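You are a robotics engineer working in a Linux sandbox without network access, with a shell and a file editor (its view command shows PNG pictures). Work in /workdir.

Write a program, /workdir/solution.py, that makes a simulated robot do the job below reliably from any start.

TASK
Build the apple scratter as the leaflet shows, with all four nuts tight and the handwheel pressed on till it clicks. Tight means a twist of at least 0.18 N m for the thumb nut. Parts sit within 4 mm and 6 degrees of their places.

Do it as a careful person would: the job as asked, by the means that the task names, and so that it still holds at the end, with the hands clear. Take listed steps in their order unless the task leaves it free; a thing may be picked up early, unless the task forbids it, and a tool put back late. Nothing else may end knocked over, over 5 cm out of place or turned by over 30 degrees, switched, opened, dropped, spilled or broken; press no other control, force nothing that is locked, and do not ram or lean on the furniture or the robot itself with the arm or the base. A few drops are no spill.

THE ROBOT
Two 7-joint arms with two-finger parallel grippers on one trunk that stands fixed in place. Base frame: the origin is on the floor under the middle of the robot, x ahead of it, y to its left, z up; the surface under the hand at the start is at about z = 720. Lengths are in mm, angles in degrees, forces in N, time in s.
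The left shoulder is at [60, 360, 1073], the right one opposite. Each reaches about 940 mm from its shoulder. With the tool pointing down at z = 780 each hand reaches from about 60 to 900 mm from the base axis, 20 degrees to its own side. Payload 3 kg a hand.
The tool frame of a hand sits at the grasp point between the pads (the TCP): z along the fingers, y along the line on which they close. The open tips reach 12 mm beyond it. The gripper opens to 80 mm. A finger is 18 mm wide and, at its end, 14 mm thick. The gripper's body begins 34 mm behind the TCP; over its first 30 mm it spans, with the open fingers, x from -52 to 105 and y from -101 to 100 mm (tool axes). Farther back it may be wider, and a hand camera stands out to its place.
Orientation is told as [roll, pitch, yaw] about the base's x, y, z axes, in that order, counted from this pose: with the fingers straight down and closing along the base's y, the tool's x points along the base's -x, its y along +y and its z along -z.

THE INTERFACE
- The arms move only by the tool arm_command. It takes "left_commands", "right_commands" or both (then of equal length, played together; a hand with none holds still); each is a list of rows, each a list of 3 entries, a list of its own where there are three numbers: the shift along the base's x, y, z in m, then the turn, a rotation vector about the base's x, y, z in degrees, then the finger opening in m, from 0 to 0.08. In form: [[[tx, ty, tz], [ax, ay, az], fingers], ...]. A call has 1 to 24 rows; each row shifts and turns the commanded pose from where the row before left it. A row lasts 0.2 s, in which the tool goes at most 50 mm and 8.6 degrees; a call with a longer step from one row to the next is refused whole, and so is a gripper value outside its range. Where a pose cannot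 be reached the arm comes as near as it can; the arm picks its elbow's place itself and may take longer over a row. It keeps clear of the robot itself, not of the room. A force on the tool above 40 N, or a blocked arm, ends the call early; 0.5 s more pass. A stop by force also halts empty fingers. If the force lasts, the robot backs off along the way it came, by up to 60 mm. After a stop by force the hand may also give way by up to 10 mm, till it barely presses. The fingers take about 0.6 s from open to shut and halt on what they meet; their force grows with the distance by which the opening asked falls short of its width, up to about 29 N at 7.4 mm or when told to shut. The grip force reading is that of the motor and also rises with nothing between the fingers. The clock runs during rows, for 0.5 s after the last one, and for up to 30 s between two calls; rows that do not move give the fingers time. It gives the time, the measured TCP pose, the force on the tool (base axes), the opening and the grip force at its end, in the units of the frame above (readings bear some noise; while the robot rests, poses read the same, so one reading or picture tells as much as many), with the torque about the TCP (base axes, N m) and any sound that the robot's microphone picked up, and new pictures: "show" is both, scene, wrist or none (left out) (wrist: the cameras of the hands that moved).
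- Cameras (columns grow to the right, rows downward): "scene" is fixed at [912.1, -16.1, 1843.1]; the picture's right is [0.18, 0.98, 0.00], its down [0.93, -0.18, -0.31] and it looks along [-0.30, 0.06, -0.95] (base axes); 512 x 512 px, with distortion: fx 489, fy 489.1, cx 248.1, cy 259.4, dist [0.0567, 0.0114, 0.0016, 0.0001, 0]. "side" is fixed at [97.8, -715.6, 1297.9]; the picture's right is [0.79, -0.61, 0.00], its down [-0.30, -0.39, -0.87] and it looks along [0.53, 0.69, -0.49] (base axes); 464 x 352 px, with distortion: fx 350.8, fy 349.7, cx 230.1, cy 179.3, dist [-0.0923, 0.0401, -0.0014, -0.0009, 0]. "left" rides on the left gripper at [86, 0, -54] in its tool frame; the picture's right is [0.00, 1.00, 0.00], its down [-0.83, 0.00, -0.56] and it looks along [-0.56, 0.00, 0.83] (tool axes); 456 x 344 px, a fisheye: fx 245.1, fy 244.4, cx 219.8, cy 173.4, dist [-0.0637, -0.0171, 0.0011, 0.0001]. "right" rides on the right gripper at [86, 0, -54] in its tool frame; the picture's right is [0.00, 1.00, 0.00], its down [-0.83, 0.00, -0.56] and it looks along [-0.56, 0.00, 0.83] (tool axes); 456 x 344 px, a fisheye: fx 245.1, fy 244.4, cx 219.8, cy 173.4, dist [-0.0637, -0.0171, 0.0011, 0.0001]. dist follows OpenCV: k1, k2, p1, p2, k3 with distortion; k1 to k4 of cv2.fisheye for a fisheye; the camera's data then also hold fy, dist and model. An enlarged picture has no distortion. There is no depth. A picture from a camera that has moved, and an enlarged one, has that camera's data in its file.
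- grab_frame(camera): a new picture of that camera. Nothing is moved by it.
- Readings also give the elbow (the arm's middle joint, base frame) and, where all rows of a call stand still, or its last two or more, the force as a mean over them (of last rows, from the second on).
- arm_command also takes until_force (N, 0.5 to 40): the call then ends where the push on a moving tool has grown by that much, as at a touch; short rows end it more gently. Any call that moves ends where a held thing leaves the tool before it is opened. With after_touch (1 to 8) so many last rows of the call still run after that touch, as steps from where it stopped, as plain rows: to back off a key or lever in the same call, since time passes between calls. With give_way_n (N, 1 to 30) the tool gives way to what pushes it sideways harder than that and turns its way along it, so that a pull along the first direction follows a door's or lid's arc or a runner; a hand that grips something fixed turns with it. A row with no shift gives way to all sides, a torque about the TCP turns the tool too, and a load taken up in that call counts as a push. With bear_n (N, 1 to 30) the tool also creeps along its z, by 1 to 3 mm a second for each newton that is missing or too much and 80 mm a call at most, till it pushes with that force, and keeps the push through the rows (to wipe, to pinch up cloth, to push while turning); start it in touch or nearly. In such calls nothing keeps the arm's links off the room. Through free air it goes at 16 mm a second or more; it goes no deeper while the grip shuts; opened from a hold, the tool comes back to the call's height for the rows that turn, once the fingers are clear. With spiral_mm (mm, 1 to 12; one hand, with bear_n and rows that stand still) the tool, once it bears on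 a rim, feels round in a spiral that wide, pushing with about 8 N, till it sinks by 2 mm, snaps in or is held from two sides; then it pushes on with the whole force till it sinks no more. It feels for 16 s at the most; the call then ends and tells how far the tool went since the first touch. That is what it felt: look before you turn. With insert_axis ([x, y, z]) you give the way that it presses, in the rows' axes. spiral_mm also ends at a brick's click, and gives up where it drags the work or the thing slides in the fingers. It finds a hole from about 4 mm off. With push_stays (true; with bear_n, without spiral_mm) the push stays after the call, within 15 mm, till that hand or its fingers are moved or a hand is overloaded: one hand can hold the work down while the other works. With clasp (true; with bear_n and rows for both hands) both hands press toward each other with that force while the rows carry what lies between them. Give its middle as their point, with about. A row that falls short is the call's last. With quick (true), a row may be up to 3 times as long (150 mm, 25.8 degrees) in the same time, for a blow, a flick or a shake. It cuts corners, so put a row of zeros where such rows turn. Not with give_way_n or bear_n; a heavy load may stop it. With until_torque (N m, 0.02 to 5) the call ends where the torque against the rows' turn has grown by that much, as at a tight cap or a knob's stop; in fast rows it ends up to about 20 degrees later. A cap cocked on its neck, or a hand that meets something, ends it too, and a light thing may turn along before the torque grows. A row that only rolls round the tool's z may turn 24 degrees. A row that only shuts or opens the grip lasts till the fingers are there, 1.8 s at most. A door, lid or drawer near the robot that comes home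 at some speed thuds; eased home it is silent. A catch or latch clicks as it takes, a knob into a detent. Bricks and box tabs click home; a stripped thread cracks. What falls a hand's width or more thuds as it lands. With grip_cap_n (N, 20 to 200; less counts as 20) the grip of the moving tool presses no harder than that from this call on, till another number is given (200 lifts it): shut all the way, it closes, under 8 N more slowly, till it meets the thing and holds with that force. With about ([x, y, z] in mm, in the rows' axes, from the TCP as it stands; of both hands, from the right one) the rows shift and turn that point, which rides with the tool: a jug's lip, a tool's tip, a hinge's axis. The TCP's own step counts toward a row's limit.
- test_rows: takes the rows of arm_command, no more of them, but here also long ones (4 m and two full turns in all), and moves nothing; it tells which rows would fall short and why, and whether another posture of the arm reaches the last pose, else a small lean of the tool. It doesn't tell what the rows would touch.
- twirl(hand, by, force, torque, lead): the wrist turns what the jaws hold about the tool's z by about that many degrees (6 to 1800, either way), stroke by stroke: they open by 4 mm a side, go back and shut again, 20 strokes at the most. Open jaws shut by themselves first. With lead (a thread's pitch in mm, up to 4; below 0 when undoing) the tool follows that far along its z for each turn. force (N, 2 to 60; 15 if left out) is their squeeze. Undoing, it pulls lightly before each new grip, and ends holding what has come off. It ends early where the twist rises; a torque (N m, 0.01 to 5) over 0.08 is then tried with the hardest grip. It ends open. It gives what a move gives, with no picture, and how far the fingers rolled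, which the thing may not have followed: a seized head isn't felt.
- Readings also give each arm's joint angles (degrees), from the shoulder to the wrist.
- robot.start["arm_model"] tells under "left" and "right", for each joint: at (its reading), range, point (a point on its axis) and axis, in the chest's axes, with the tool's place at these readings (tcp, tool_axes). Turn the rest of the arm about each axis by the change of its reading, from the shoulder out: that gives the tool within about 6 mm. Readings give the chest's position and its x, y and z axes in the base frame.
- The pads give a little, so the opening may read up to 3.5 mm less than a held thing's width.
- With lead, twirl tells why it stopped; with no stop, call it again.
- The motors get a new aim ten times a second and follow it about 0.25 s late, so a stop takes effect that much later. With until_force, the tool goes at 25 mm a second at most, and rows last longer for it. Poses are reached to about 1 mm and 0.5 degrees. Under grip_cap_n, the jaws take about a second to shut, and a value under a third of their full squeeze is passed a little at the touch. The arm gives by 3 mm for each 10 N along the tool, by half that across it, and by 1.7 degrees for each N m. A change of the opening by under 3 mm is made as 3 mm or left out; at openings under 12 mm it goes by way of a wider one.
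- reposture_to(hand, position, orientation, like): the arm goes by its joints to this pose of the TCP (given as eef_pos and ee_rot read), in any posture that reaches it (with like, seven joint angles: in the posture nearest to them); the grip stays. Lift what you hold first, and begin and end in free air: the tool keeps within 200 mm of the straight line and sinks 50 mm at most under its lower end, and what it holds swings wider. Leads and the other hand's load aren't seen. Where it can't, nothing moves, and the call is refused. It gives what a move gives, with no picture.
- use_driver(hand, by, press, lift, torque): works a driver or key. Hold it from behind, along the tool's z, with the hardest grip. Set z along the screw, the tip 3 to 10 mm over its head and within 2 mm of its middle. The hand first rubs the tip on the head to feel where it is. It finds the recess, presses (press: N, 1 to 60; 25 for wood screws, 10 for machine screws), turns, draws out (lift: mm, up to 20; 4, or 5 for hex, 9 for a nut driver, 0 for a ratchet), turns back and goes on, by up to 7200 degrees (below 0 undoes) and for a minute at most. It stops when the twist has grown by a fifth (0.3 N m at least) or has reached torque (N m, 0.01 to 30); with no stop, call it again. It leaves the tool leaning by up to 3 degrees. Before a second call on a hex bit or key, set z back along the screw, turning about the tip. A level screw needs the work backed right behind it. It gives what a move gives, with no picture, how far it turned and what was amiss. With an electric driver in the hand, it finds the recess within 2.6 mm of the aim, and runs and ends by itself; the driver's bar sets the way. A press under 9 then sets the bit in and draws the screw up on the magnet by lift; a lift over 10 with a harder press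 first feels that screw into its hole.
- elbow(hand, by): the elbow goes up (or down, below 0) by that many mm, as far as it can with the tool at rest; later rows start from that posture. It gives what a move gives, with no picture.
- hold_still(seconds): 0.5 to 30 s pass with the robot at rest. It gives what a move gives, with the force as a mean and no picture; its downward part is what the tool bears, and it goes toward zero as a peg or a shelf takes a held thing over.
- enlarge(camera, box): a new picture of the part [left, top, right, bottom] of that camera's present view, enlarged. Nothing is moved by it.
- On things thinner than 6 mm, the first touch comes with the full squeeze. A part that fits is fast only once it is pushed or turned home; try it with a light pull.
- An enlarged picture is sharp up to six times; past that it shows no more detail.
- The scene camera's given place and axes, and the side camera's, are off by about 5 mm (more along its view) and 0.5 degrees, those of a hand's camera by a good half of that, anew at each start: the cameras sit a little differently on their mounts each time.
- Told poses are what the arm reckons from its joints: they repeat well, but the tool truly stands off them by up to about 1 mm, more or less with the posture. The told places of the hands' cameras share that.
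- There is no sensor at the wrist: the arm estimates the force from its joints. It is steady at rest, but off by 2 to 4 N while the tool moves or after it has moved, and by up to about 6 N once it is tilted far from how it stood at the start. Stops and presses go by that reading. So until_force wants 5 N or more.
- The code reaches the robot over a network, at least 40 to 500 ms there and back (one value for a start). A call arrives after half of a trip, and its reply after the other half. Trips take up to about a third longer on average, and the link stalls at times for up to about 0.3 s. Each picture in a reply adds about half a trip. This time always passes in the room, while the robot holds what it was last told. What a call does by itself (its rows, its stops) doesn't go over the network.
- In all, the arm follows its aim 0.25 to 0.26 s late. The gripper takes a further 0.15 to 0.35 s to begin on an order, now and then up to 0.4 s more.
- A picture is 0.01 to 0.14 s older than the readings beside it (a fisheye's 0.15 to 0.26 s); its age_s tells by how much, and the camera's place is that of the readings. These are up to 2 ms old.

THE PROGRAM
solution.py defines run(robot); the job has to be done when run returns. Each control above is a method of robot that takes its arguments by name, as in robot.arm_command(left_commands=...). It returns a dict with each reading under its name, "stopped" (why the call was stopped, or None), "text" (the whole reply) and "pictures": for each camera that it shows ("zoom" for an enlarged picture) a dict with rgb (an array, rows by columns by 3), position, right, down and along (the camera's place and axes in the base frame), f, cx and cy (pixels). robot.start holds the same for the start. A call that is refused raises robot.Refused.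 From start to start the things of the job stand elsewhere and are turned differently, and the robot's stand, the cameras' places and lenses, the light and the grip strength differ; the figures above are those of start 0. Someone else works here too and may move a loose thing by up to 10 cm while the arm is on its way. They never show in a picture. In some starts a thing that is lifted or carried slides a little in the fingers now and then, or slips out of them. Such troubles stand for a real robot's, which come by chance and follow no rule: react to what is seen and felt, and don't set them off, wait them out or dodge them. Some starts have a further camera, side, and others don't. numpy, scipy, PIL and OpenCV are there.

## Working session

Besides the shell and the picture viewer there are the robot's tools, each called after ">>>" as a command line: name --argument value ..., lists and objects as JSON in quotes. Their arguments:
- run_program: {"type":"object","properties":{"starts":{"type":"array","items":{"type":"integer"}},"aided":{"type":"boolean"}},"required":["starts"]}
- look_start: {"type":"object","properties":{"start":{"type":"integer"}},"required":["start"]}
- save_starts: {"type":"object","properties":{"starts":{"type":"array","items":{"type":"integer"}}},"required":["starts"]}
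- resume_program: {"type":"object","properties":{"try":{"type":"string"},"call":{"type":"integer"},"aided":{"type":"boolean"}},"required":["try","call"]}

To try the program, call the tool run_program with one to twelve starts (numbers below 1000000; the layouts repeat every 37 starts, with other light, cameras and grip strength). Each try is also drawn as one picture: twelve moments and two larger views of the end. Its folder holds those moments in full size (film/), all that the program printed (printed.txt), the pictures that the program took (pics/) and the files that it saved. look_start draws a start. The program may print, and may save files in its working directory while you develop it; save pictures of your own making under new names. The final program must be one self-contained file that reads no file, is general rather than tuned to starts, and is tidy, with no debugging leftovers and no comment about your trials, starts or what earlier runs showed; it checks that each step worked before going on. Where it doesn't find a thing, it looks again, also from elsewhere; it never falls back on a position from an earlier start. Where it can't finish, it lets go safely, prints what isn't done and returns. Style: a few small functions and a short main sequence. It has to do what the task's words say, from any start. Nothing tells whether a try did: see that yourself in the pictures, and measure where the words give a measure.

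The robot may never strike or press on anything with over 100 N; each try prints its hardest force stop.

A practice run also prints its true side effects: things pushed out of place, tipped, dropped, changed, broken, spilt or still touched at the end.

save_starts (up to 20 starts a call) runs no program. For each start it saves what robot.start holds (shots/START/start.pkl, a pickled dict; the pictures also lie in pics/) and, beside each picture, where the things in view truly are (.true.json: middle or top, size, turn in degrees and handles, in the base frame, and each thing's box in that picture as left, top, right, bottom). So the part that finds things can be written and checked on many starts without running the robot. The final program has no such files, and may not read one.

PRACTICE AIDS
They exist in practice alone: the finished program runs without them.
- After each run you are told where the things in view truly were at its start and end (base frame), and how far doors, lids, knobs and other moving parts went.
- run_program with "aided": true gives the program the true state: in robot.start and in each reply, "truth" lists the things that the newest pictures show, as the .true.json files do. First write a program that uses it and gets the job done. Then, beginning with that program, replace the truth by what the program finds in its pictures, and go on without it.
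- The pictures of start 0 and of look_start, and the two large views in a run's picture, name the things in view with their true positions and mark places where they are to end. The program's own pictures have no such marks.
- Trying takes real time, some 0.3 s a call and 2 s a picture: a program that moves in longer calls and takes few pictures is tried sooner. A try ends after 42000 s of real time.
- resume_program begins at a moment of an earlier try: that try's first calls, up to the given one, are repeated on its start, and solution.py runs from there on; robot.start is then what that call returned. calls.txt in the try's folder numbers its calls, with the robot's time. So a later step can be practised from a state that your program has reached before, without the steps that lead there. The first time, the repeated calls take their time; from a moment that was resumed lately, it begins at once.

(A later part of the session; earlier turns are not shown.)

```bash
cd /workdir; ls; wc -l dev/*.py; cat build.sh; ls runs | tail -30; ls runs/030_start119
```

```text
__pycache__
build.sh
dev
mont.py
pics
runs
shots
solution.py
start0
tab.py
    82 dev/a_geo.py
   120 dev/b_shape.py
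   135 dev/c_parts.py
   192 dev/d_edge.py
    34 dev/dv.py
    27 dev/e2.py
    35 dev/e3.py
    29 dev/e4.py
   208 dev/e_find.py
   188 dev/f_arm.py
   433 dev/g_plan.py
   199 dev/h_look.py
    70 dev/h_route.py
   343 dev/i_act.py
    76 dev/j_main.py
    28 dev/ortho.py
    73 dev/x1.py
    68 dev/x2.py
    14 dev/x2a.py
    27 dev/x3.py
    22 dev/x4.py
    20 dev/x5.py
    17 dev/x6.py
     8 dev/xbias.py
    29 dev/xdbg.py
    20 dev/xdrop.py
    58 dev/xlib.py
    91 dev/xlog.py
    32 dev/xtruth.py
  2678 total
#!/bin/bash
# build.sh [extra files]: concatenates the modules
cd /workdir; cat dev/[a-w]_*.py "$@" > solution.py; python3 -m py_compile solution.py
028_start3
028_start4
028_start5
028_start6
028_start7
028_start8
029_start100
029_start101
029_start102
029_start103
029_start104
029_start105
029_start106
029_start107
029_start108
029_start109
029_start110
029_start111
030_start112
030_start113
030_start114
030_start115
030_start116
030_start117
030_start118
030_start119
030_start120
030_start121
030_start122
030_start123
best_207.jpg
best_277.jpg
best_329.jpg
best_382.jpg
best_428.jpg
best_476.jpg
best_523.jpg
best_581.jpg
calls.txt
d002.jpg
d003.jpg
d004.jpg
d005.jpg
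d006.jpg
d007.jpg
d008.jpg
d009.jpg
d010.jpg
d011.jpg
d012.jpg
d013.jpg
d014.jpg
d015.jpg
d016.jpg
d017.jpg
d018.jpg
d019.jpg
d021.jpg
d022.jpg
d023.jpg
d024.jpg
d025.jpg
d027.jpg
d029.jpg
d031.jpg
d033.jpg
d035.jpg
d037.jpg
d038.jpg
d040.jpg
d041.jpg
d042.jpg
d043.jpg
d044.jpg
d045.jpg
d046.jpg
d047.jpg
d048.jpg
d049.jpg
d050.jpg
d051.jpg
d052.jpg
d054.jpg
d055.jpg
d056.jpg
d057.jpg
d058.jpg
d059.jpg
d060.jpg
d061.jpg
d062.jpg
d063.jpg
d064.jpg
d065.jpg
d066.jpg
d067.jpg
d068.jpg
d069.jpg
d070.jpg
d071.jpg
d072.jpg
d073.jpg
d074.jpg
d075.jpg
d076.jpg
d077.jpg
d078.jpg
d079.jpg
d080.jpg
film.png
log.txt
printed.txt
solution.py
state_1013.pkl
state_1039.pkl
state_107.pkl
state_134.pkl
state_155.pkl
state_171.pkl
state_195.pkl
state_207.pkl
state_233.pkl
state_243.pkl
state_267.pkl
state_277.pkl
state_288.pkl
state_318.pkl
state_329.pkl
state_343.pkl
state_369.pkl
state_382.pkl
state_390.pkl
state_416.pkl
state_428.pkl
state_440.pkl
state_465.pkl
state_476.pkl
state_484.pkl
state_510.pkl
state_523.pkl
state_538.pkl
state_54.pkl
state_564.pkl
state_581.pkl
state_620.pkl
state_636.pkl
state_672.pkl
state_709.pkl
state_750.pkl
state_795.pkl
state_81.pkl
state_821.pkl
state_845.pkl
state_868.pkl
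state_893.pkl
state_919.pkl
state_942.pkl
state_963.pkl
state_988.pkl
views_195.pkl
views_267.pkl
views_318.pkl
views_369.pkl
views_416.pkl
views_465.pkl
views_510.pkl
views_564.pkl
```

```bash
cd /workdir; cat dev/g_plan.py
```

```text
# ---------------------------------------------------------------- planning

# The leaflet's steps, and the parts' places on the base, whose name plate is at -y.
STEPS = ('dish', 'cheek', 'cheek', 'bush', 'bush', 'board', 'board', 'drum', 'rail', 'rail', 'hopper',
         'nut', 'nut', 'nut', 'nut', 'wheel')
SEATS = dict(dish=[pose(z=15)], cheek=[pose(60, 0, 20), pose(-60, 0, 20, yaw=180)],
             bush=[pose(x, 0, 94) for x in (60, -60)], board=[pose(0, y, 60) for y in (38, -38)], drum=[pose(z=113)],
             rail=[pose(x, 0, 120) for x in (60, -60)], hopper=[pose(z=142)],
             nut=[pose(x, y, 150, yaw=-90 * np.sign(y)) for x, y in RODS], wheel=[pose(89.5, 0, 113, pitch=90)])
SYMMETRIES = dict(dish=HALF_TURNS, cheek=[pose()], bush=HALF_TURNS, board=HALF_TURNS, rail=HALF_TURNS, nut=ALL_ROUND,
                  drum=[pose(roll=roll) for roll in (0, 10, -10, 20, -20)], hopper=HALF_TURNS, wheel=[pose()])
SEAT_TURNS = {**SYMMETRIES, 'nut': [pose(yaw=yaw) for yaw in range(-30, 31, 15)], 'wheel': ALL_ROUND}

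Move = collections.namedtuple('Move', 'score arm part hold tool goal seat', defaults=[None] * 4)


class Hold(collections.namedtuple('Hold', 'place yaw narrow width lean aside cant extra creep rest turn worth',
                                  defaults=(0, 0, 0, 0, 0, np.eye(4), 0, 1))):
    """A way to hold a part that lies in the pose rest.

    A lean turns the tool about the fingers' line; above zero it raises the camera. The hand may be aside and canted
    when it shuts, since the fingers then draw the part to their middle. It creeps along its x before it shuts, and
    turns the part about the fingers' line before it lays it down. Extra and worth make a hold a later choice.
    """

    def pose(self):
        lean, (x, y, z) = np.radians(self.lean), self.place
        if self.cant:
            z = max(z, 13.5 + (self.opening / 2 + 14) * np.radians(abs(self.cant)))
        over = pose(x, y, z + 12 * np.cos(lean) + 9 * abs(np.sin(lean)) - 12, yaw=self.yaw)
        return inv(self.rest) @ over @ pose(np.clip(0.3 * self.lean, -6, 6), pitch=self.lean) @ DOWN

    def grasp(self):
        return self.pose @ pose(y=self.aside, roll=self.cant)

    @property
    def opening(self):
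        return min(80, self.narrow + 2 * abs(self.aside))

    @property
    def cost(self):
        return self.extra + abs(self.lean) / 40 + abs(self.aside) / 48 + abs(self.cant) / 16

    def varied(self, yaw, lean, aside, cant):
        most = 4.5 if self.aside else 9
        return self._replace(yaw=self.yaw + yaw, lean=np.clip(self.lean + lean, -28, 48),
                             aside=np.clip(self.aside + aside, -24, 24) * bool(self.aside),
                             cant=np.clip(self.cant + cant, -most, most))


def holds(places, yaws, opening, width, leans=(0,), slacks=((0, 0),), **more):
    return [Hold(place, yaw, opening, width, lean, *slack, **more)
            for place, yaw, lean, slack in itertools.product(places, yaws, leans, slacks)]


def righting(kind, angles, place, opening, width):
    """Holds that tip a small lying part most of the way over, and holds that only move it to where that can be done."""
    rest = lying(kind, *angles)
    turn = min(75, tilt(rest) - 15)
    return ([Hold(place, yaw, opening, width, lean, extra=-3, rest=rest, turn=turn) for yaw, lean in ((0, -27), (180, 48))]
            + holds([place], [0, 180], opening, width, (0, 20, -20, 35), CANTS, worth=1 / 5, rest=rest))


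def upending(kind, angles, place, opening, width, leans=(0,), creep=0):
    """Holds that stand a long lying part on either of its ends; the place is told in the part's own axes."""
    rests = [pose(yaw=yaw) @ lying(kind, *angles) for yaw in (0, 180)]
    return [Hold((-place[0], carry(rest, (0, 0, place[1]))[1], place[2]), 0, opening, width, lean, creep=creep, rest=rest,
                 turn=90) for rest in rests for lean in leans]


def on_end(kind, angles, height, yaw, width):
    """Holds from above on a long part that stands on either of its ends."""
    return [hold for sign in (1, -1) for hold in holds([(0, 0, height)], [yaw, yaw + 180], width + 14, width,
                                                       rest=lying(kind, *np.multiply(sign, angles)))]


# Holds by which a part can go into the scratter, and further ones by which it can be moved on the table.
FITTING = dict(dish=holds([(-41.2, -22, 25)], [90], 24, 3) + holds([(-41.2, 22, 25)], [-90], 24, 3)
               + holds([(0, -61.2, 25)], [0, 180], 24, 3, extra=0.5),
               cheek=holds([(0, -23, 88)], [90], 30, 20) + holds([(0, 23, 88)], [-90], 30, 20),
               bush=holds([(0, 0, 23)], [90], 38, 26),
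               board=holds([(0, 0, 70)], [0], 22, 8) + holds([(25, 0, 70)], [180], 22, 8, extra=5)
               + holds([(0, 0, 75)], [0], 13, 8, extra=5),
               drum=holds([(103, 0, 0)], [0], 30, 9.8, creep=5.3),
               rail=holds([(0, -56, 15)], [90], 32, 20) + holds([(0, -56, 15)], [-90], 32, 20, extra=1),
               hopper=holds([(0, 0, 50)], [0], 80, 77.5), nut=holds([(0, 0, 22)], [0], 38, 26.4),
               wheel=holds([(0, 0, 25)], [0, 20, -20, 40, -40], 40, 26))
LEANS = (0, 10, -10, 20, -20, 30, 40)
CANTS, ASIDES = [(0, 0), (0, 8), (0, -8)], list(itertools.product((24, -24), (0, 4, -4)))
FETCHING = dict(dish=holds([(-41.2, y, 25) for y in (-22, 0, 22)], [90, -90], 24, 3, LEANS[:5])
                + holds([(0, -61.2, 25)], [0, 180], 24, 3, LEANS[:5]),
                cheek=holds([(0, -23, 88), (0, 23, 88)], [90, -90], 30, 20, LEANS[:5])
                + holds([(0, -60, 88), (0, 60, 88)], [90, -90], 30, 20, LEANS[:5], worth=1 / 3)
                + on_end('cheek', (90, 0), 178, 90, 20)
                + upending('cheek', (-90, -90), (0, 39.25, 19), 80, 78.5)
                + upending('cheek', (-90, 90), (0, 39.25, 19), 80, 78.5),
                bush=holds([(0, 0, 23)], [90], 38, 26, LEANS, CANTS) + holds([(0, 0, 19)], [90], 38, 26, LEANS, ASIDES, extra=1)
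                + holds([(0, 0, 23)], [0], 44, 32, LEANS, CANTS, extra=1)
                + righting('bush', (0, -90), (-1, 0, 19), 44, 32) + righting('bush', (90, 0, -90), (-1, 0, 22), 38, 26)
                + righting('bush', (180, 0, -90), (0, 0, 17), 38, 26),
                board=upending('board', (90, 0), (60.5, 29.5, 14), 72, 59, creep=-4)
                + holds([(x, 0, 77) for x in (0, 35, -35)], [0], 26, 8, LEANS, CANTS + [(0, 16), (0, -16)], worth=1 / 3)
                + on_end('board', (0, 90), 95, 0, 8),
                drum=holds([(x, 0, 5) for x in (0, 25, -25)], [0, 180], 72, 56, LEANS, extra=2),
                rail=[hold for y, extra in ((0, 0), (-45, 0.5), (-64, 1.5))
                      for hold in holds([(0, y, 15)], [90, -90], 32, 20, LEANS, CANTS + ASIDES, extra=extra)]
                + [hold for y in (50, 30, 72) for hold in upending('rail', (-90, -90), (y, 11, 15), 34, 22, (0, -20))]
                + on_end('rail', (90, 0), 178, 90, 20),
                hopper=FITTING['hopper'] + holds([(0, -35, 50)], [0, 180], 24, 5.2, LEANS[:5], extra=2),
                nut=holds([(0, 0, 21)], [0], 38, 26.4, LEANS, CANTS) + holds([(0, 0, 25)], [0], 38, 26.4, LEANS, CANTS, extra=1)
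                + holds([(0, 0, 18)], [0], 38, 26.4, LEANS, ASIDES, extra=1)
                + righting('nut', (0, -90), (-4, 0, 15.5), 38, 26.4) + righting('nut', (0, -67), (-4, 0, 16.5), 38, 26.4)
                + righting('nut', (0, 180), (0, 0, 15.5), 38, 26.4),
                wheel=holds([(0, 0, 25)], range(0, 360, 20), 40, 26, LEANS))
ENOUGH, AMPLE = 2.0, 12.0
SPOTS = np.array(list(itertools.product(range(340, 740, 20), range(-520, 521, 20))), float)


def from_line(points, a, b):
    share = np.clip((points - a) @ (b - a) / ((b - a) @ (b - a) + 1e-9), 0, 1)
    return np.linalg.norm(points - a - share[:, None] * (b - a), axis=1)


def approach(tool):
    """The direction from which the hand comes to a part: from above, but a level hand from behind."""
    return EZ if tool[2, 2] < -0.5 else unit(-tool[:3, 2] * [1, 1, 0])


def freedom(arm, tool, posture=None):
    """How far the arm is from the ends of its reach and its joints, the other arm and the walls, scaled as a clearance."""
    wrist, _, _, (*_, swivel, bend, twist) = posture or arm.posture(tool)
    way = approach(tool)
    behind, level = wrist + 75 * way, 1 - way[2]
    spans = [np.linalg.norm(point - arm.shoulder) for point in (wrist, behind)]
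    apart = np.linalg.norm(behind[:2] - arm.shoulder[:2] * (1, -1))
    return min((719 - max(spans)) / (2 + 4 * level), (min(spans) - 222) / (3 + 4 * level), (135 - abs(swivel)) / 3,
               (2 * abs(bend) + 45 - abs(swivel)) / 3, 3.5 + abs(bend) / 8, (119 - twist) / 2, (twist + 209) / 2,
               (arm.side * tool[1, 3] + 260) / 6, (apart - 290) / 3, (SIDEWAYS + 60 - abs(behind[1])) / 3, AMPLE)


def limbs(tool, posture):
    """The ends and the radius of the flange, the wrist and the forearm."""
    knuckle = posture.wrist + 80 * posture.inward
    return (*carry(tool, [(0, 0, -150), (0, 0, -245)]), 48), (posture.wrist, knuckle, 60), (knuckle, posture.elbow, 50)


def room(arm, tool, opening, points, wanted=-np.inf):
    """The least clearance of hand and wrist from the points and the table, at the tool's pose and on the way there."""
    posture, way = arm.posture(tool), approach(tool)
    *tips, body = (carry(tool @ at, shape.corners)[:, 2].min() - TABLE for shape, at in gripper(opening))
    least = min(freedom(arm, tool, posture), body - 4, AMPLE * min(tips))
    if least < max(wanted, 0):
        return least if least >= 0 else least - AMPLE
    for (a, b, radius), back in itertools.product(limbs(tool, posture), (0,) if way[2] else (0, 75)):
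        low = min(a[2], b[2])
        gaps = from_line(points[points[:, 2] > low - radius - AMPLE] - back * way, a, b)
        least = min(least, gaps.min(initial=low - TABLE) - radius)
    points = points[np.abs(points - tool[:3, 3]).max(1) < 240]
    for back in (0, 20, 45, 80) if least >= wanted else ():
        local = carry(inv(tool), points - back * way)
        local = local[((local > [-70, -115, -150]) & (local < [125, 115, 25])).all(1)]
        for shape, at in gripper(opening) if len(local) else ():
            clearance = shape.distance(carry(inv(at), local)).min()
            least = min(least, clearance if clearance > 0 else clearance - AMPLE / 2)
    return least


def roomiest(arm, grasp, opening, where, turns, points, wanted=-np.inf):
    """The score and the pose of the turn that leaves most room; of equals, the one with the easiest posture."""
    best = -np.inf, where
    for turn in turns:
        tool = where @ turn @ grasp
        near = np.linalg.norm(tool[:3, 3] - 207 * tool[:3, 2] - arm.shoulder) < 812 and tool[2, 2] < 0.3
        if near or best[0] == wanted == -np.inf:
            way = approach(tool)
            strain = abs(arm.posture(tool).joints[6] + 20) / 600 + tilt(turn) / 10 + (1 - way[2]) * (1 - tool[2, 0]) * 3
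            strain += 4 * sum(np.abs(as_step(inv(tool) @ failed)).max() < 8 for failed in arm.failed)
            score = room(arm, tool, opening, points, max(wanted, best[0]) + strain) - strain
            best = max(best, (score, where @ turn), key=lambda option: option[0])
    return best


class Bench:
    """What stands where: the base, the (kind, pose on the base) built onto it, the loose parts and the fixtures."""

    def __init__(self, base, built=(), loose=(), fixed=()):
        self.base, self.built, self.loose, self.fixed = base, list(built), list(loose), list(fixed)
        self.thread = None  # how far the last nut has yet to go, till it is tight
        self.mishap, self.in_vain = base[:2, 3], []

    def doubt(self, place):
        """A lost part is less likely far from the last mishap, and where it was looked for in vain."""
        misses = sum(np.linalg.norm(place - other) < 25 for other in self.in_vain)
        return min(0.25, np.linalg.norm(place - self.mishap) / 1200) + 0.2 * misses

    def copy(self):
        return Bench(self.base, self.built, self.loose, self.fixed)

    def things(self, but=None):
        built = [Part(kind, self.base @ at) for kind, at in [('base', np.eye(4))] + self.built]
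        return built + self.fixed + [part for part in self.loose if part is not but]

    def bodies(self, but=None):
        return [part.body for part in self.things(but)]

    def around(self):
        """The bodies that may hide the scratter."""
        return [part.body for part in self.fixed + self.loose]

    def scratter(self, spread=(2, 2, 0.7, 0.05, 0.05, 1)):
        return Item([(SHAPES[kind], at) for kind, at in [('base', np.eye(4))] + self.built], self.base, spread)

    def stand(self, where):
        self.base = pose(*where[:2, 3], np.clip(where[2, 3], TABLE - 1.5, TABLE + 1.5), yaw=heading(where))

    def free_seats(self, kind):
        taken = [at[:3, 3] for other, at in self.built if other == kind]
        return [seat for seat in SEATS[kind] if not any(np.linalg.norm(seat[:3, 3] - t) < 20 for t in taken)]

    def missing(self):
        """The kinds of the parts that are still to be fitted and whose place is not known."""
        wanted = collections.Counter(STEPS[len(self.built):])
        return list((wanted - collections.Counter(part.kind for part in self.loose)).elements())

    def way(self, kind):
        """The direction from which such a part goes into its seat."""
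        return self.base[:3, 0] if kind == 'wheel' else EZ


def by_score(move):
    return move.score


def take(arm, part, hold, points, wanted=-np.inf, turns=None):
    """The best way to take the part up by this hold, as a move without a goal."""
    turns = turns or SYMMETRIES[part.kind]
    score, turned = roomiest(arm, hold.grasp, hold.opening, part.pose, turns, points, wanted + hold.cost)
    if score - hold.cost > wanted:
        own = carry(inv(hold.grasp), part.shape.skin)
        between = hold.aside and (np.abs(carry(inv(turned @ hold.grasp), points)) < (14, 40, 14)).all(1).any()
        if between or min(shape.distance(carry(inv(at), own)).min() for shape, at in gripper(hold.opening)) < -1.5:
            score = -np.inf
    score -= hold.cost
    return Move(min(score, score * hold.worth), arm, part, hold, turned @ hold.grasp)


def put(move, where, turns, points):
    """The score and the pose of the best way to leave the part of the move there."""
    return roomiest(move.arm, move.hold.pose, min(80, move.hold.width + 12), where, turns, points)


def best_fitting(arms, bench, parts):
    """The move with most room that takes one of the parts to a free seat; of equals, the shortest."""
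    best, rank = None, -np.inf
    for part in parts:
        points = cloud(bench.things(but=part))
        moves = [take(arm, part, hold, points) for arm in arms for hold in FITTING[part.kind]]
        for move, seat in itertools.product(sorted(moves, key=by_score, reverse=True), bench.free_seats(part.kind)):
            if best is None or move.score + 0.1 * (move.score + AMPLE) > rank:
                score, goal = put(move, bench.base @ seat, SEAT_TURNS[part.kind], points)
                worth = min(score, move.score) + 0.1 * (score + move.score) - np.linalg.norm((goal - part.pose)[:2, 3]) / 200
                if best is None or worth > rank:
                    best, rank = move._replace(score=min(score, move.score), goal=goal, seat=inv(bench.base) @ goal), worth
    return best


def eased(move, points):
    """The move with its hold varied at random, as far as that gains room."""
    turn = inv(move.part.pose) @ move.tool @ inv(move.hold.grasp)
    sizes = np.array([10 * (move.part.kind == 'nut' and abs(move.part.pose[2, 2]) > 0.9), 6, 8, 3])
    for step in np.random.default_rng(0).normal(size=(200, 4)) * np.geomspace(sizes + 1e-6, sizes / 10 + 1e-6, 200):
        move = max(move, take(move.arm, move.part, move.hold.varied(*step), points, move.score, [turn]), key=by_score)
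    return move


def best_fetching(arms, bench, part):
    """The way with most room to take the part up by any hold."""
    points, best = cloud(bench.things(but=part)), {}
    level = max(hold.rest[2, :3] @ part.pose[2, :3] for hold in FETCHING[part.kind])
    for hold, arm in itertools.product(sorted(FETCHING[part.kind], key=lambda hold: hold.cost), arms):
        top = max([move.score for move in best.values()], default=-np.inf)
        if top < AMPLE - 2 - hold.cost and hold.rest[2, :3] @ part.pose[2, :3] > max(0.4, level - 0.05):
            family = arm, bool(hold.aside), hold.lean < 0, hold.turn
            known = best.get(family, Move(-2 * AMPLE, None, part))
            best[family] = max(known, take(arm, part, hold, points, top if top > ENOUGH else known.score), key=by_score)
    moves = sorted(best.values(), key=by_score, reverse=True) + [Move(-np.inf, None, part)]
    if moves[0].score < ENOUGH and part.kind in ('nut', 'bush', 'rail'):
        moves += [eased(move, points) for move in [move for move in moves if move.arm and not move.hold.turn][:4]]
    return max(moves, key=by_score)


def free_spots(bench, part, lay):
    """Poses on the table for the part, laid like that; those well clear of everything and near the scratter first."""
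    tree, low = cKDTree(cloud(bench.things(but=part))[:, :2]), carry(lay, part.shape.skin)[:, :2]
    footprint = low[np.unique((low / 20).round(), axis=0, return_index=True)[1]]
    yaws = np.arange(0, 360, 45)
    prints = np.array([SPOTS[:, None] + footprint @ pose(yaw=-yaw)[:2, :2] for yaw in yaws])
    gaps = tree.query(prints)[0].min(2)
    worth = np.minimum(gaps, 100) - 0.1 * np.linalg.norm(SPOTS - bench.base[:2, 3], axis=1)
    worth[(gaps < 25) | (prints[..., 0].min(2) < 315) | (np.abs(prints[..., 1]).max(2) > 560)] = -np.inf
    while worth.max() > -np.inf:
        turn, spot = np.unravel_index(worth.argmax(), worth.shape)
        yield pose(*SPOTS[spot], TABLE, yaw=yaws[turn]) @ lay
        worth[turn, np.linalg.norm(SPOTS - SPOTS[spot], axis=1) < 70] = -np.inf


def prospect(arms, bench, part):
    """How much room there is for what has to be done next with the part."""
    score = best_fitting(arms, bench, [part]).score + 3
    return score if score > 0 or tilt(part.pose) < 45 else best_fetching(arms, bench, part).score - ENOUGH


def laid_out(arms, bench, move, later):
    """How well the part can be laid down where it is easy to go on with, and the move with that goal."""
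    part, hold, then = move.part, move.hold, later.copy()
    then.loose.remove(part)
    points, best = cloud(bench.things(but=part)), (-np.inf, move)
    for spot in itertools.islice(free_spots(bench, part, lowered(part.shape, pose(pitch=hold.turn) @ hold.rest)), 240):
        score, goal = put(move, spot, [np.eye(4)], points)
        if score > max(best[0] + 0.3, 0):
            score = min(score, prospect(arms, then, Part(part.kind, settled(part.shape, goal))))
            best = max(best, (score, move._replace(goal=goal)), key=lambda option: option[0])
        if best[0] > AMPLE / 2:
            break
    return best


def touches(part):
    """Low places on the part's top on which the shut fingertips can press."""
    corners = carry(part.pose, part.shape.corners)
    lines = [np.arange(low, high, 3) for low, high in zip(corners.min(0), corners.max(0))]
    grid = np.stack(np.meshgrid(*lines, indexing='ij'), -1)
    inside = np.array([part.shape.distance(carry(inv(part.pose), plane.reshape(-1, 3))) < 0 for plane in grid])
    tops = np.float32((inside.reshape(grid.shape[:3]) * lines[2]).max(2)) + 1.5
    firm = (tops > TABLE) & (tops < TABLE + 35) & (cv2.dilate(tops, np.ones((9, 9))) < tops + 10)
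    depth = cv2.distanceTransform(np.pad(np.uint8(firm), 1), cv2.DIST_L2, 3)[1:-1, 1:-1]
    points = np.dstack([grid[:, :, 0, :2], tops])[firm][np.argsort(-depth[firm])]
    return thinned(points, np.clip(0.35 * part.shape.size, 8, 40))


def clear_shifts(arms, bench, part):
    """Shifts that take the part clear of its neighbours and of the table's edge, and within easy reach; best first."""
    points, footprint = cloud(bench.things(but=part)), thinned(cloud([part]), 6)[:, :2]
    tree, tall = cKDTree(points[:, :2]), cKDTree(points[points[:, 2] > TABLE + 45, :2])

    def plight(shift):
        x, y = footprint.mean(0) + shift[:2]
        reach = min(np.linalg.norm((x, y) - arm.shoulder[:2]) for arm in arms)
        crowding = 45 - tree.query(footprint + shift[:2])[0].min(), (130 - tall.query((x, y))[0]) / 2
        return np.clip([*crowding, reach - 770, 390 - x, abs(y) - 500], 0, None).sum()

    def scraping(shift):
        return sum((8 - tree.query(footprint + share * shift[:2])[0]).clip(0).mean() for share in np.linspace(0, 1, 9))

    shifts = [length * turn[:3, 0] for length in (45, 75, 110, 155, 200) for turn in ALL_ROUND]
    shifts = [shift for shift in shifts if plight(shift) < plight(0 * EZ) - 10 and scraping(shift) <= 0.7 * scraping(0 * EZ)]
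    return sorted(shifts, key=lambda shift: plight(shift) + 5 * scraping(shift) + np.linalg.norm(shift) / 8)


def best_drag(arms, bench, part):
    """A move without a hold: the fingertips press on the part and draw it over the table."""
    shifts = clear_shifts(arms, bench, part)[:10]
    points, own, moves = cloud(bench.things(but=part)), cloud([part]), []
    for place, lean, arm in itertools.product(touches(part) if shifts else (), (0, 15, 30, 42), arms):
        tips = pose(pitch=lean) @ DOWN @ pose(9 * bool(lean), 0, -12)
        score, at = roomiest(arm, tips, 0, pose(*place), ALL_ROUND, np.vstack([points, own[own[:, 2] > place[2] + 14]]), 0)
        moves.append(Move(score, arm, part, None, at @ tips))
    best = Move(-np.inf, None, part)
    for rank, shift in enumerate(shifts):
        for move in sorted(moves, key=by_score, reverse=True)[:40]:
            ahead, aside = carry(pose(yaw=-angle(EX, shift, EZ)), move.tool[:3, 3] - own.mean(0))[:2]
            score = min(move.score, 6, *(room(move.arm, pose(*k * shift) @ move.tool, 0, points) for k in (0.35, 0.7, 1)))
            score -= (abs(aside) + max(0, -ahead)) / 25 + rank / 4 + (1 + move.tool[2, 2]) * 4
            best = max(best, move._replace(score=score, goal=pose(*shift) @ part.pose), key=by_score)
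    return best


def awkward(arms, bench):
    """The moves that will lack room in their turn or whose part lies on another, each with the bench of that time."""
    bench, first = bench.copy(), STEPS[len(bench.built)]
    for kind in STEPS[len(bench.built):]:
        move = best_fitting(arms, bench, [part for part in bench.loose if part.kind == kind])
        if move:
            if move.score < ENOUGH:
                yield move, bench.copy()
            elif kind != first and kind not in STANDS and cloud([move.part])[:, 2].min() > TABLE + 2.5:
                yield move._replace(score=0), bench.copy()
            bench.loose.remove(move.part)
            bench.built.append((kind, move.seat))


def way_out(arms, bench, kind):
    """Frees a part that no hold gets at: lays a neighbour aside, or else drags the part itself."""
    parts = [part for part in bench.loose if part.kind == kind]
    for part, other in itertools.product(parts, bench.loose):
        if other is not part and np.linalg.norm((other.pose - part.pose)[:2, 3]) < 120 + part.shape.size + other.shape.size:
            cleared = Bench(bench.base, bench.built, [loose for loose in bench.loose if loose is not other], bench.fixed)
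            move = best_fetching(arms, bench, other)
            if move.score > 0 and any(best(arms, cleared, part).score > 0 for best in (best_fetching, best_drag)):
                barred = Bench(bench.base, bench.built, bench.loose, bench.fixed + [Part(other.kind, other.pose)])
                score, move = laid_out(arms, barred, move, bench)
                if score > 0:
                    return move
    for part in parts:
        move = best_drag(arms, bench, part)
        if move.score > -AMPLE / 2:
            return move
    raise Trouble(f'no way to take a {kind} to its place')


def next_move(arms, bench):
    """Lays out or draws in a part that lies awkwardly, if this is a good time for it; else fits the leaflet's next part."""
    fetches = [(best_fetching(arms, bench, direct.part), direct, later) for direct, later in awkward(arms, bench)]
    for move, direct, later in sorted(fetches, key=lambda entry: -entry[0].score):
        if move.score < ENOUGH and move.score < best_fetching(arms, later, move.part).score - 0.5 > -AMPLE / 2:
            continue
        if move.score < 0.5 and move.part.shape.size > 30:
            drag = best_drag(arms, bench, move.part)
            if max(move.score, drag.score, 0) < min(ENOUGH, best_drag(arms, later, move.part).score - 0.5):
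                continue
            if drag.score > max(move.score, direct.score, 0):
                return drag
        if move.score > max(direct.score, -AMPLE / 2):
            score, move = laid_out(arms, bench, move, later)
            if score > max(direct.score + 3, 0):
                return move
    kind = STEPS[len(bench.built)]
    move = best_fitting(arms, bench, [part for part in bench.loose if part.kind == kind])
    return move if move and move.score > -AMPLE / 2 else way_out(arms, bench, kind)
```

```bash
cd /workdir; cat dev/i_act.py dev/j_main.py
```

```text
# ---------------------------------------------------------------- taking and placing parts

# How far from its seat a part first meets the scratter.
ENTRY = dict(dish=5, cheek=141, bush=26, board=60, drum=36, rail=41, hopper=19, nut=11, wheel=20.5)
THREAD_TOP, PITCH = 7.3, 1.25
# Where a load may have slid to along the pads, how far round there it is sought, and how much better it has to match.
SLIDES = [((0, 0), (0, 0), 0), ((0, 0), (7, 9), 0.02), ((0, 0), (14, 24), 0.08)]
SLIDES += [(place, (9, 9), 0.1) for place in ((0, 17), (-17, 0), (17, 0), (-15, 15), (15, 15))]
# How far aside and turned a part is offered at each attempt.
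ATTEMPTS = ((0, 0, 0), (0, 0, 0), (0.7, 0, 0), (-0.7, 0, 0.35), (0, 0.7, 0), (0, -0.7, -0.35))


class Load:
    """A part in the fingers: its pose in the tool's frame, the gap that it leaves, and where it came from."""

    def __init__(self, kind, grip, gap, home):
        self.kind, self.shape, self.grip, self.gap, self.home = kind, SHAPES[kind], grip, gap, home


def sight(arm, part, others):
    """Measures from close by where the part lies. Small parts look much alike in all rests, so they must match well."""
    view, size = arm.look(carry(part.pose, part.shape.corners)), part.shape.size
    turns = part.kind != 'nut' or abs(part.pose[2, 2]) < 0.9
    item = single(part.kind, part.pose, (3, 3, 0.3, 0, 0, 3 * turns))
    search([view], item, others, np.array([6, 6, 0, 0, 0, min(12, 300 / size) * turns]))
    item.guess = item.pose
    refine([view], [item], others)
    if item.match < (0.65 if size < 30 and tilt(part.pose) < 1 else SURE):
        raise Trouble(f'the {part.kind} is not where it was')
    part.pose = item.where


def check_grip(arm):
    if arm.opening or abs(arm.read('finger_gap') - arm.load.gap) > min(3.5, arm.load.gap / 2):
        kind, arm.load = arm.load.kind, None
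        raise Trouble(f'the {kind} is not in the fingers')


def feel(arm, others):
    """Measures how the load lies in the fingers; tells by how much it has slid."""
    check_grip(arm)
    load, tool = arm.load, arm.tool
    view = arm.look(carry(tool @ load.grip, load.shape.corners))
    best = None
    for (x, z), (shift, turn), margin in SLIDES:
        item = Item([(load.shape, load.grip)], tool @ pose(x, 0, z), (2, 1, 2, 0.5, 3, 0.7))
        search([view], item, others, np.array([shift, 0, 0.8 * shift, 0, turn, 0]), max(1, shift / 7))
        item.guess = item.pose
        refine([view], [item], others, rounds=(2, 1, 0.5))
        if best is None or item.match > best.match + margin and item.seen > 0.4 * best.seen:
            best = item
        if best.seen < 0.02:
            return 0
    if best.match < SURE:
        raise Trouble(f'the {load.kind} has turned in the fingers')
    load.grip = inv(tool) @ best.pose @ load.grip
    return np.abs(as_step(inv(tool) @ best.pose)).max()


def back_off(arm, distance, **options):
    arm.must_go(pose(*distance * arm.way) @ arm.tool, **options)


def descend(arm, tool):
    """Comes to the pose, feeling for anything in the way; tells whether it got there."""
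    before = pose(*22 * arm.way) @ tool
    for _ in range(2):
        if not arm.go(before, until_force=8):
            arm.settle(before, 0.5)
            if not arm.go(tool, pace=4, rest=2, until_force=7) or arm.off(tool) < 2.5:
                return True
        back_off(arm, 8)
    return False


def reach_for(bench, move, opening):
    """Brings the hand before the part and looks at it; tells the tool's pose at the part as it lies now."""
    arm, part = move.arm, move.part
    grasp, arm.opening = inv(part.pose) @ move.tool, opening
    arm.failed.append(move.tool)
    travel(arm, bench, pose(*70 * approach(move.tool)) @ move.tool)
    arm.way = approach(move.tool)
    bench.loose.remove(part)
    sight(arm, part, bench.bodies())
    return part.pose @ grasp


def step_back(arm, bench, kind, where):
    """Draws back from a part that was left there, and looks how it lies."""
    arm.way, part = approach(arm.tool), Part(kind, settled(SHAPES[kind], where))
    back_off(arm, 70, pace=20, rest=3)
    arm.way = EZ
    sight(arm, part, bench.bodies())
    bench.loose.append(part)


def drag(bench, move):
    arm, part = move.arm, move.part
    shift = move.goal @ inv(part.pose)
    tool = reach_for(bench, move, 0)
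    arm.go(raised(tool, 14), until_force=8)
    if not arm.go(raised(tool, -7), pace=2, until_force=5) or arm.off(tool) > 8:
        raise Trouble(f'the fingertips do not get at the {part.kind}')
    arm.go(shift @ arm.tool, pace=6, bear_n=7)
    where = shift @ part.pose
    step_back(arm, bench, part.kind, raised(where, TABLE - carry(where, part.shape.corners)[:, 2].min()))
    arm.failed.pop()


def pick(bench, move):
    arm, part, hold = move.arm, move.part, move.hold
    tool = reach_for(bench, move, hold.opening)
    if not (arm.reaches(tool) and descend(arm, tool)):
        raise Trouble(f'the hand does not get at the {part.kind}')
    if hold.creep:
        arm.fingers(hold.width + 4.2)
        arm.go(tool @ pose(x=hold.creep), pace=2, rest=2)
    gap = arm.fingers(0)
    if not hold.width - min(9, 0.7 * hold.width) < gap < hold.width + 3:
        arm.fingers(hold.opening)
        raise Trouble(f'the fingers missed the {part.kind}')
    arm.failed.pop()
    arm.load, arm.way = Load(part.kind, inv(arm.tool) @ tool @ inv(hold.pose), gap, tool @ inv(hold.pose)), EZ
    back_off(arm, 25, pace=8, rest=3)
    feel(arm, bench.bodies())
    if np.linalg.norm((inv(arm.load.grip) - hold.pose)[:3, 3]) > 12:
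        raise Trouble(f'the {part.kind} has slid too far in the fingers')


def release(arm):
    arm.fingers(min(80, arm.load.gap + 13))
    arm.load = None


def lay_down(arm, bench, where):
    """Puts the load on the table, or back into its stand."""
    load = arm.load
    travel(arm, bench, raised(where, 32) @ inv(load.grip))
    feel(arm, bench.bodies())
    arm.settle(raised(where, 22) @ inv(load.grip), 0.6)
    if not arm.go(raised(where, 4) @ inv(load.grip), pace=4, rest=0, until_force=6):
        arm.go(raised(where, -2) @ inv(load.grip), pace=1, until_force=6)
    release(arm)
    step_back(arm, bench, load.kind, where)


def over_seat(arm, bench, seat, height):
    """The tool's pose that holds the load so far out of its seat."""
    return pose(*height * bench.way(arm.load.kind)) @ bench.base @ seat @ inv(arm.load.grip)


def off_seat(arm, bench, seat):
    return (arm.tool @ arm.load.grip - bench.base @ seat)[:3, 3] @ bench.way(arm.load.kind)


def size_up(arm, bench, held=(), widely=True):
    """Measures where the scratter stands, in one picture with what the hand holds."""
    view, scratter = arm.look(), bench.scratter()
    if widely:
        search([view], scratter, bench.around() + [item.bodies[0] for item in held], np.array([6, 6, 0, 0, 0, 2]), 1.0)
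        scratter.guess = scratter.pose
    refine([view], [scratter, *held], bench.around(), rounds=(2, 1, 0.6))
    if scratter.match < SURE:
        raise Trouble('the scratter is not where it was')
    bench.stand(scratter.pose)


def aim(arm, bench, seat, height, widely=False):
    """Holds the load before its seat and measures both."""
    arm.settle(over_seat(arm, bench, seat, height))
    held = Item([(arm.load.shape, arm.load.grip)], arm.tool, (0.7, 0.3, 0.7, 0.1, 1, 0.3))
    size_up(arm, bench, [held], widely)
    arm.load.grip = inv(arm.tool) @ held.pose @ arm.load.grip


def feel_for_rod(arm, bench, seat):
    """Feels round for the rods; tells whether the load sank onto them. The scratter may be drawn along by that."""
    height = off_seat(arm, bench, seat)
    arm.send([arm.tool] * 4, bear_n=8, spiral_mm=3)
    drawn = (arm.tool @ arm.load.grip - bench.base @ seat)[:2, 3]
    sunk = off_seat(arm, bench, seat) < max(height - 3, THREAD_TOP + 2)
    if sunk and np.linalg.norm(drawn) > 1.5:
        bench.stand(pose(*drawn) @ bench.base)
        size_up(arm, bench, [Item([(arm.load.shape, arm.load.grip)], arm.tool, np.zeros(6))], arm.load.kind != 'hopper')
    return sunk


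def insert(arm, bench, seat):
    """Takes the load into its seat; where it lands on a rim, tries again a little aside or feels for the hole."""
    kind, others = arm.load.kind, bench.bodies()
    entry, end = ENTRY[kind], dict(nut=THREAD_TOP, wheel=4, drum=1.2).get(kind, 0)
    travel(arm, bench, over_seat(arm, bench, seat, entry + (55 if kind == 'wheel' else 20)))
    arm.way = bench.way(kind)
    feel(arm, others)
    aim(arm, bench, seat, entry + 15, kind != 'hopper')
    for attempt, (x, y, yaw) in enumerate(ATTEMPTS):
        aim(arm, bench, seat, entry + 5)
        aim(arm, bench, seat, entry + 5)
        target = seat @ pose(x, y, yaw=yaw)
        arm.settle(over_seat(arm, bench, target, entry + 3))
        stopped = arm.go(over_seat(arm, bench, target, entry - 4), pace=2, rest=2, until_force=6)
        on_rods = kind == 'nut' or stopped and attempt % 2 and kind in ('cheek', 'rail', 'hopper')
        if on_rods and off_seat(arm, bench, seat) > end + 2:
            stopped = not feel_for_rod(arm, bench, seat)
        if not stopped and kind != 'nut' and feel(arm, others) < 2:
            arm.go(pose(*(end - 3 - off_seat(arm, bench, seat)) * arm.way) @ arm.tool, pace=5, until_force=8)
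        feel(arm, others)
        if off_seat(arm, bench, seat) < end + 2:
            return
        back_off(arm, entry + 5 - off_seat(arm, bench, seat), until_force=15)
        feel(arm, others)
    raise Trouble(f'the {kind} does not go in')


def leave(arm):
    """Lets go of the fitted part and draws back."""
    release(arm)
    back_off(arm, 70, pace=15, rest=3)
    arm.way = EZ


def confirm(arm, bench, kind, seat):
    """Looks whether the part sits in its place."""
    scratter, item = bench.scratter(), single(kind, bench.base @ seat, (2, 2, 2, 1, 1, 1))
    refine([arm.look()], [scratter, item], bench.around(), rounds=(2, 1, 0.6))
    step = as_step(inv(scratter.pose @ seat) @ item.where)
    if item.match < 0.7 * SURE or np.linalg.norm(step[:3]) > 3.8 or np.linalg.norm(step[3:]) > 5:
        raise Trouble(f'the {kind} does not sit in its place')


# ---------------------------------------------------------------- nuts and handwheel

def on_nut(bench, seat, height, yaw):
    """The tool's pose on a nut that is so high above its seat; at yaw 0 the camera is on the outer side."""
    return bench.base @ pose(*seat[:2, 3], seat[2, 3] + height + 23, yaw=yaw - 90 * np.sign(seat[1, 3])) @ DOWN


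def window(arm, bench, seat):
    """The yaws from which and to which the hand can turn the nut, clear of the funnel."""
    yaws = [yaw for yaw in range(45, -46, -5) if freedom(arm, on_nut(bench, seat, 0, yaw)) > 1.5]
    return (yaws[0], yaws[-1]) if yaws else (0, 0)


def start_nut(arm, bench, seat):
    """Turns the held nut onto the first thread and lets go of it."""
    now = as_step(inv(on_nut(bench, seat, 0, 0)) @ arm.tool)[5]
    turn = max(0, -window(arm, bench, seat)[1] - now)
    arm.go(arm.tool @ pose(yaw=turn))
    release(arm)
    bench.thread = THREAD_TOP - PITCH * turn / 360


def nut_height(arm, bench, seat, expected):
    """Measures where the scratter stands, and how high the nut stands above its seat."""
    view = arm.look(carry(bench.base @ seat, list(itertools.product((-26, 26), (-26, 26), (-16, 32)))))
    rest = Bench(bench.base, bench.built[:-1]).scratter((1.5, 1.5, 0.5, 0.05, 0.05, 0.3))
    refine([view], [rest], [(SHAPES['nut'], bench.base @ raised(seat, expected))], rounds=(2, 1, 0.5))
    nut = single('nut', rest.pose @ raised(seat, expected), (0.4, 0.4, 2, 0, 0, 0))
    search([view], nut, rest.bodies, np.array([0.5, 0.5, 4, 0, 0, 0]), 0.5)
    nut.guess = nut.pose
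    refine([view], [nut], rest.bodies)
    if nut.match < SURE:
        raise Trouble('the nut is not on its rod')
    bench.stand(rest.pose)
    return (nut.where - rest.pose @ seat)[2, 3]


def strokes(sweep):
    """Rows that grip the nut, turn it, let go, turn back and follow it down."""
    zero, turns = [0, 0, 0], [[0, 0, sweep / 4]] * 4
    return ([[zero, zero, 0]] + [[zero, np.negative(turn).tolist(), 0] for turn in turns] + [[zero, zero, 0.034]]
            + [[zero, turn, 0.034] for turn in turns] + [[[0, 0, -PITCH * sweep / 360e3], zero, 0.034]])


def run_down(arm, bench, seat, first, last):
    """Turns the nut down by quick strokes till it is nearly home."""
    for turn in itertools.count():
        arm.settle(on_nut(bench, seat, bench.thread, first), 1.0)
        if turn % 4 == 0:
            nut_height(arm, bench, seat, bench.thread)
        count = min(2, int((bench.thread - 0.4) / (PITCH * (first - last) / 360)))
        if count < 1:
            return
        arm.link.call('arm_command', **{arm.name + '_commands': strokes(first - last) * count})
        bench.thread -= count * PITCH * (first - last) / 360


def tighten(arms, bench):
    """Runs the last nut down, twists it tight and looks whether it is home."""
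    seat = bench.built[-1][1]
    arm = alone(arms, max(arms, key=lambda arm: np.subtract(*window(arm, bench, seat)) + 35 * (arm.tool[2, 3] < 950)))
    first, last = window(arm, bench, seat)
    arm.opening = 34
    if np.linalg.norm((arm.tool - on_nut(bench, seat, bench.thread, 0))[:3, 3]) > 10:
        travel(arm, bench, on_nut(bench, seat, 40, first))
        arm.must_go(on_nut(bench, seat, bench.thread, first), until_force=8)
    run_down(arm, bench, seat, first, last)
    for _ in range(40):
        reply = arm.link.call('twirl', hand=arm.name, by=min(60, first - last), lead=PITCH, torque=0.3)
        arm.settle(on_nut(bench, seat, 0, first), 1.0)
        if 'torque asked for' in str(reply['stopped']) and nut_height(arm, bench, seat, 0) < 2:
            arm.must_go(raised(arm.tool, 40), pace=15)
            bench.thread = None
            return
    raise Trouble('the nut does not get tight')


def back_up(arm, bench):
    """Sets the open fingertips against the cheek opposite the handwheel."""
    points, way = cloud(bench.things()), -bench.base[:3, 0]
    tools = [bench.base @ pose(-70, 0, 110, pitch=-lean) @ pose(z=12, yaw=yaw) @ DOWN
             for lean in (60, 50, 70, 40) for yaw in (0, 180)]
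    tool = max(tools, key=lambda tool: room(arm, pose(*20 * way) @ tool, 40, points))
    arm.opening = 40
    travel(arm, bench, pose(*50 * way) @ tool)
    arm.way = way
    arm.must_go(pose(*16 * way) @ tool, pace=10, rest=2)
    arm.go(pose(*2 * way) @ tool, pace=2, until_force=5)


def close_in(arms, distance):
    """Moves both hands toward what lies between them; the one that only backs it goes less far."""
    rows = {arm.name + '_commands': arm.rows([pose(*-distance * (1 if arm.load else 0.65) * arm.way) @ arm.tool] * 4)
            for arm in arms}
    return arms[0].link.call('arm_command', **rows)['stopped']


def press_wheel(arms, arm, bench):
    """Presses the wheel on against the other hand, a little harder each time, till it clicks."""
    other, link, depth = arms[arms[0] is arm], arm.link, 0
    link.sounds = ''
    back_up(other, bench)
    while 'snap' not in link.sounds and depth < 40 and abs(np.dot(arm.read('force'), arm.way)) < 36:
        depth += 1.5
        if close_in(arms, 1.5):
            depth = 0
            break
    close_in(arms, -depth - 2)
    withdraw(other)
    if 'snap' not in link.sounds:
        raise Trouble('the handwheel did not click')


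# ---------------------------------------------------------------- the job

def carry_out(arms, bench, move):
    arm, kind = alone(arms, move.arm), move.part.kind
    if move.hold is None:
        return drag(bench, move)
    if kind == 'hopper' and move.seat is not None:  # once in the hand it will hide the scratter
        travel(arm, bench, raised(move.goal, 26) @ move.hold.pose)
        size_up(arm, bench)
    pick(bench, move)
    if move.seat is None:
        return lay_down(arm, bench, move.goal)
    insert(arm, bench, move.seat)
    if kind == 'nut':
        start_nut(arm, bench, move.seat)
    elif kind == 'wheel':
        press_wheel(arms, arm, bench)
        leave(arm)
    else:
        leave(arm)
        confirm(arm, bench, kind, move.seat)
    bench.built.append((kind, move.seat))


def build(arms, bench):
    for _ in range(3 * len(STEPS)):
        if bench.thread is not None:
            tighten(arms, bench)
        elif len(bench.built) < len(STEPS):
            carry_out(arms, bench, next_move(arms, bench))


def put_back(arm, bench):
    """Puts what the hand still holds back where it came from, or else down where it is."""
    try:
        check_grip(arm)
        withdraw(arm, 0)
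        lay_down(arm, bench, arm.load.home)
    finally:
        if arm.load:
            arm.go(raised(arm.tool, TABLE - arm.tool[2, 3]), pace=5, until_force=8)
            release(arm)


def clear_hands(arms, bench):
    for arm in sorted(arms, key=lambda arm: arm.load is not None):
        with contextlib.suppress(Trouble, arm.link.robot.Refused):
            if arm.load:
                put_back(arm, bench)
        with contextlib.suppress(Trouble, arm.link.robot.Refused):
            park(arm)


def run(robot):
    link, bench = Link(robot), None
    arms, done, stalls = [Arm(link, name) for name in HANDS], 0, 0
    while done < len(STEPS) and stalls < 10:
        try:
            if bench:
                survey(arms, bench, stalls)
            bench = bench or first_survey(arms)
            build(arms, bench)
        except (Trouble, robot.Refused) as trouble:
            print('Trouble:', trouble)
            if bench:
                bench.mishap = max(arms, key=lambda arm: arm.off(arm.parking)).tool[:2, 3]
        clear_hands(arms, bench)
        stalls += 1
        if bench and bench.thread is not None:
            bench.built.pop()
            bench.thread = None
        if bench and len(bench.built) > done:
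            done, stalls = len(bench.built), 0
    print('Not done: ' + ', '.join(STEPS[done:]) if STEPS[done:] else 'The scratter is built.')
```

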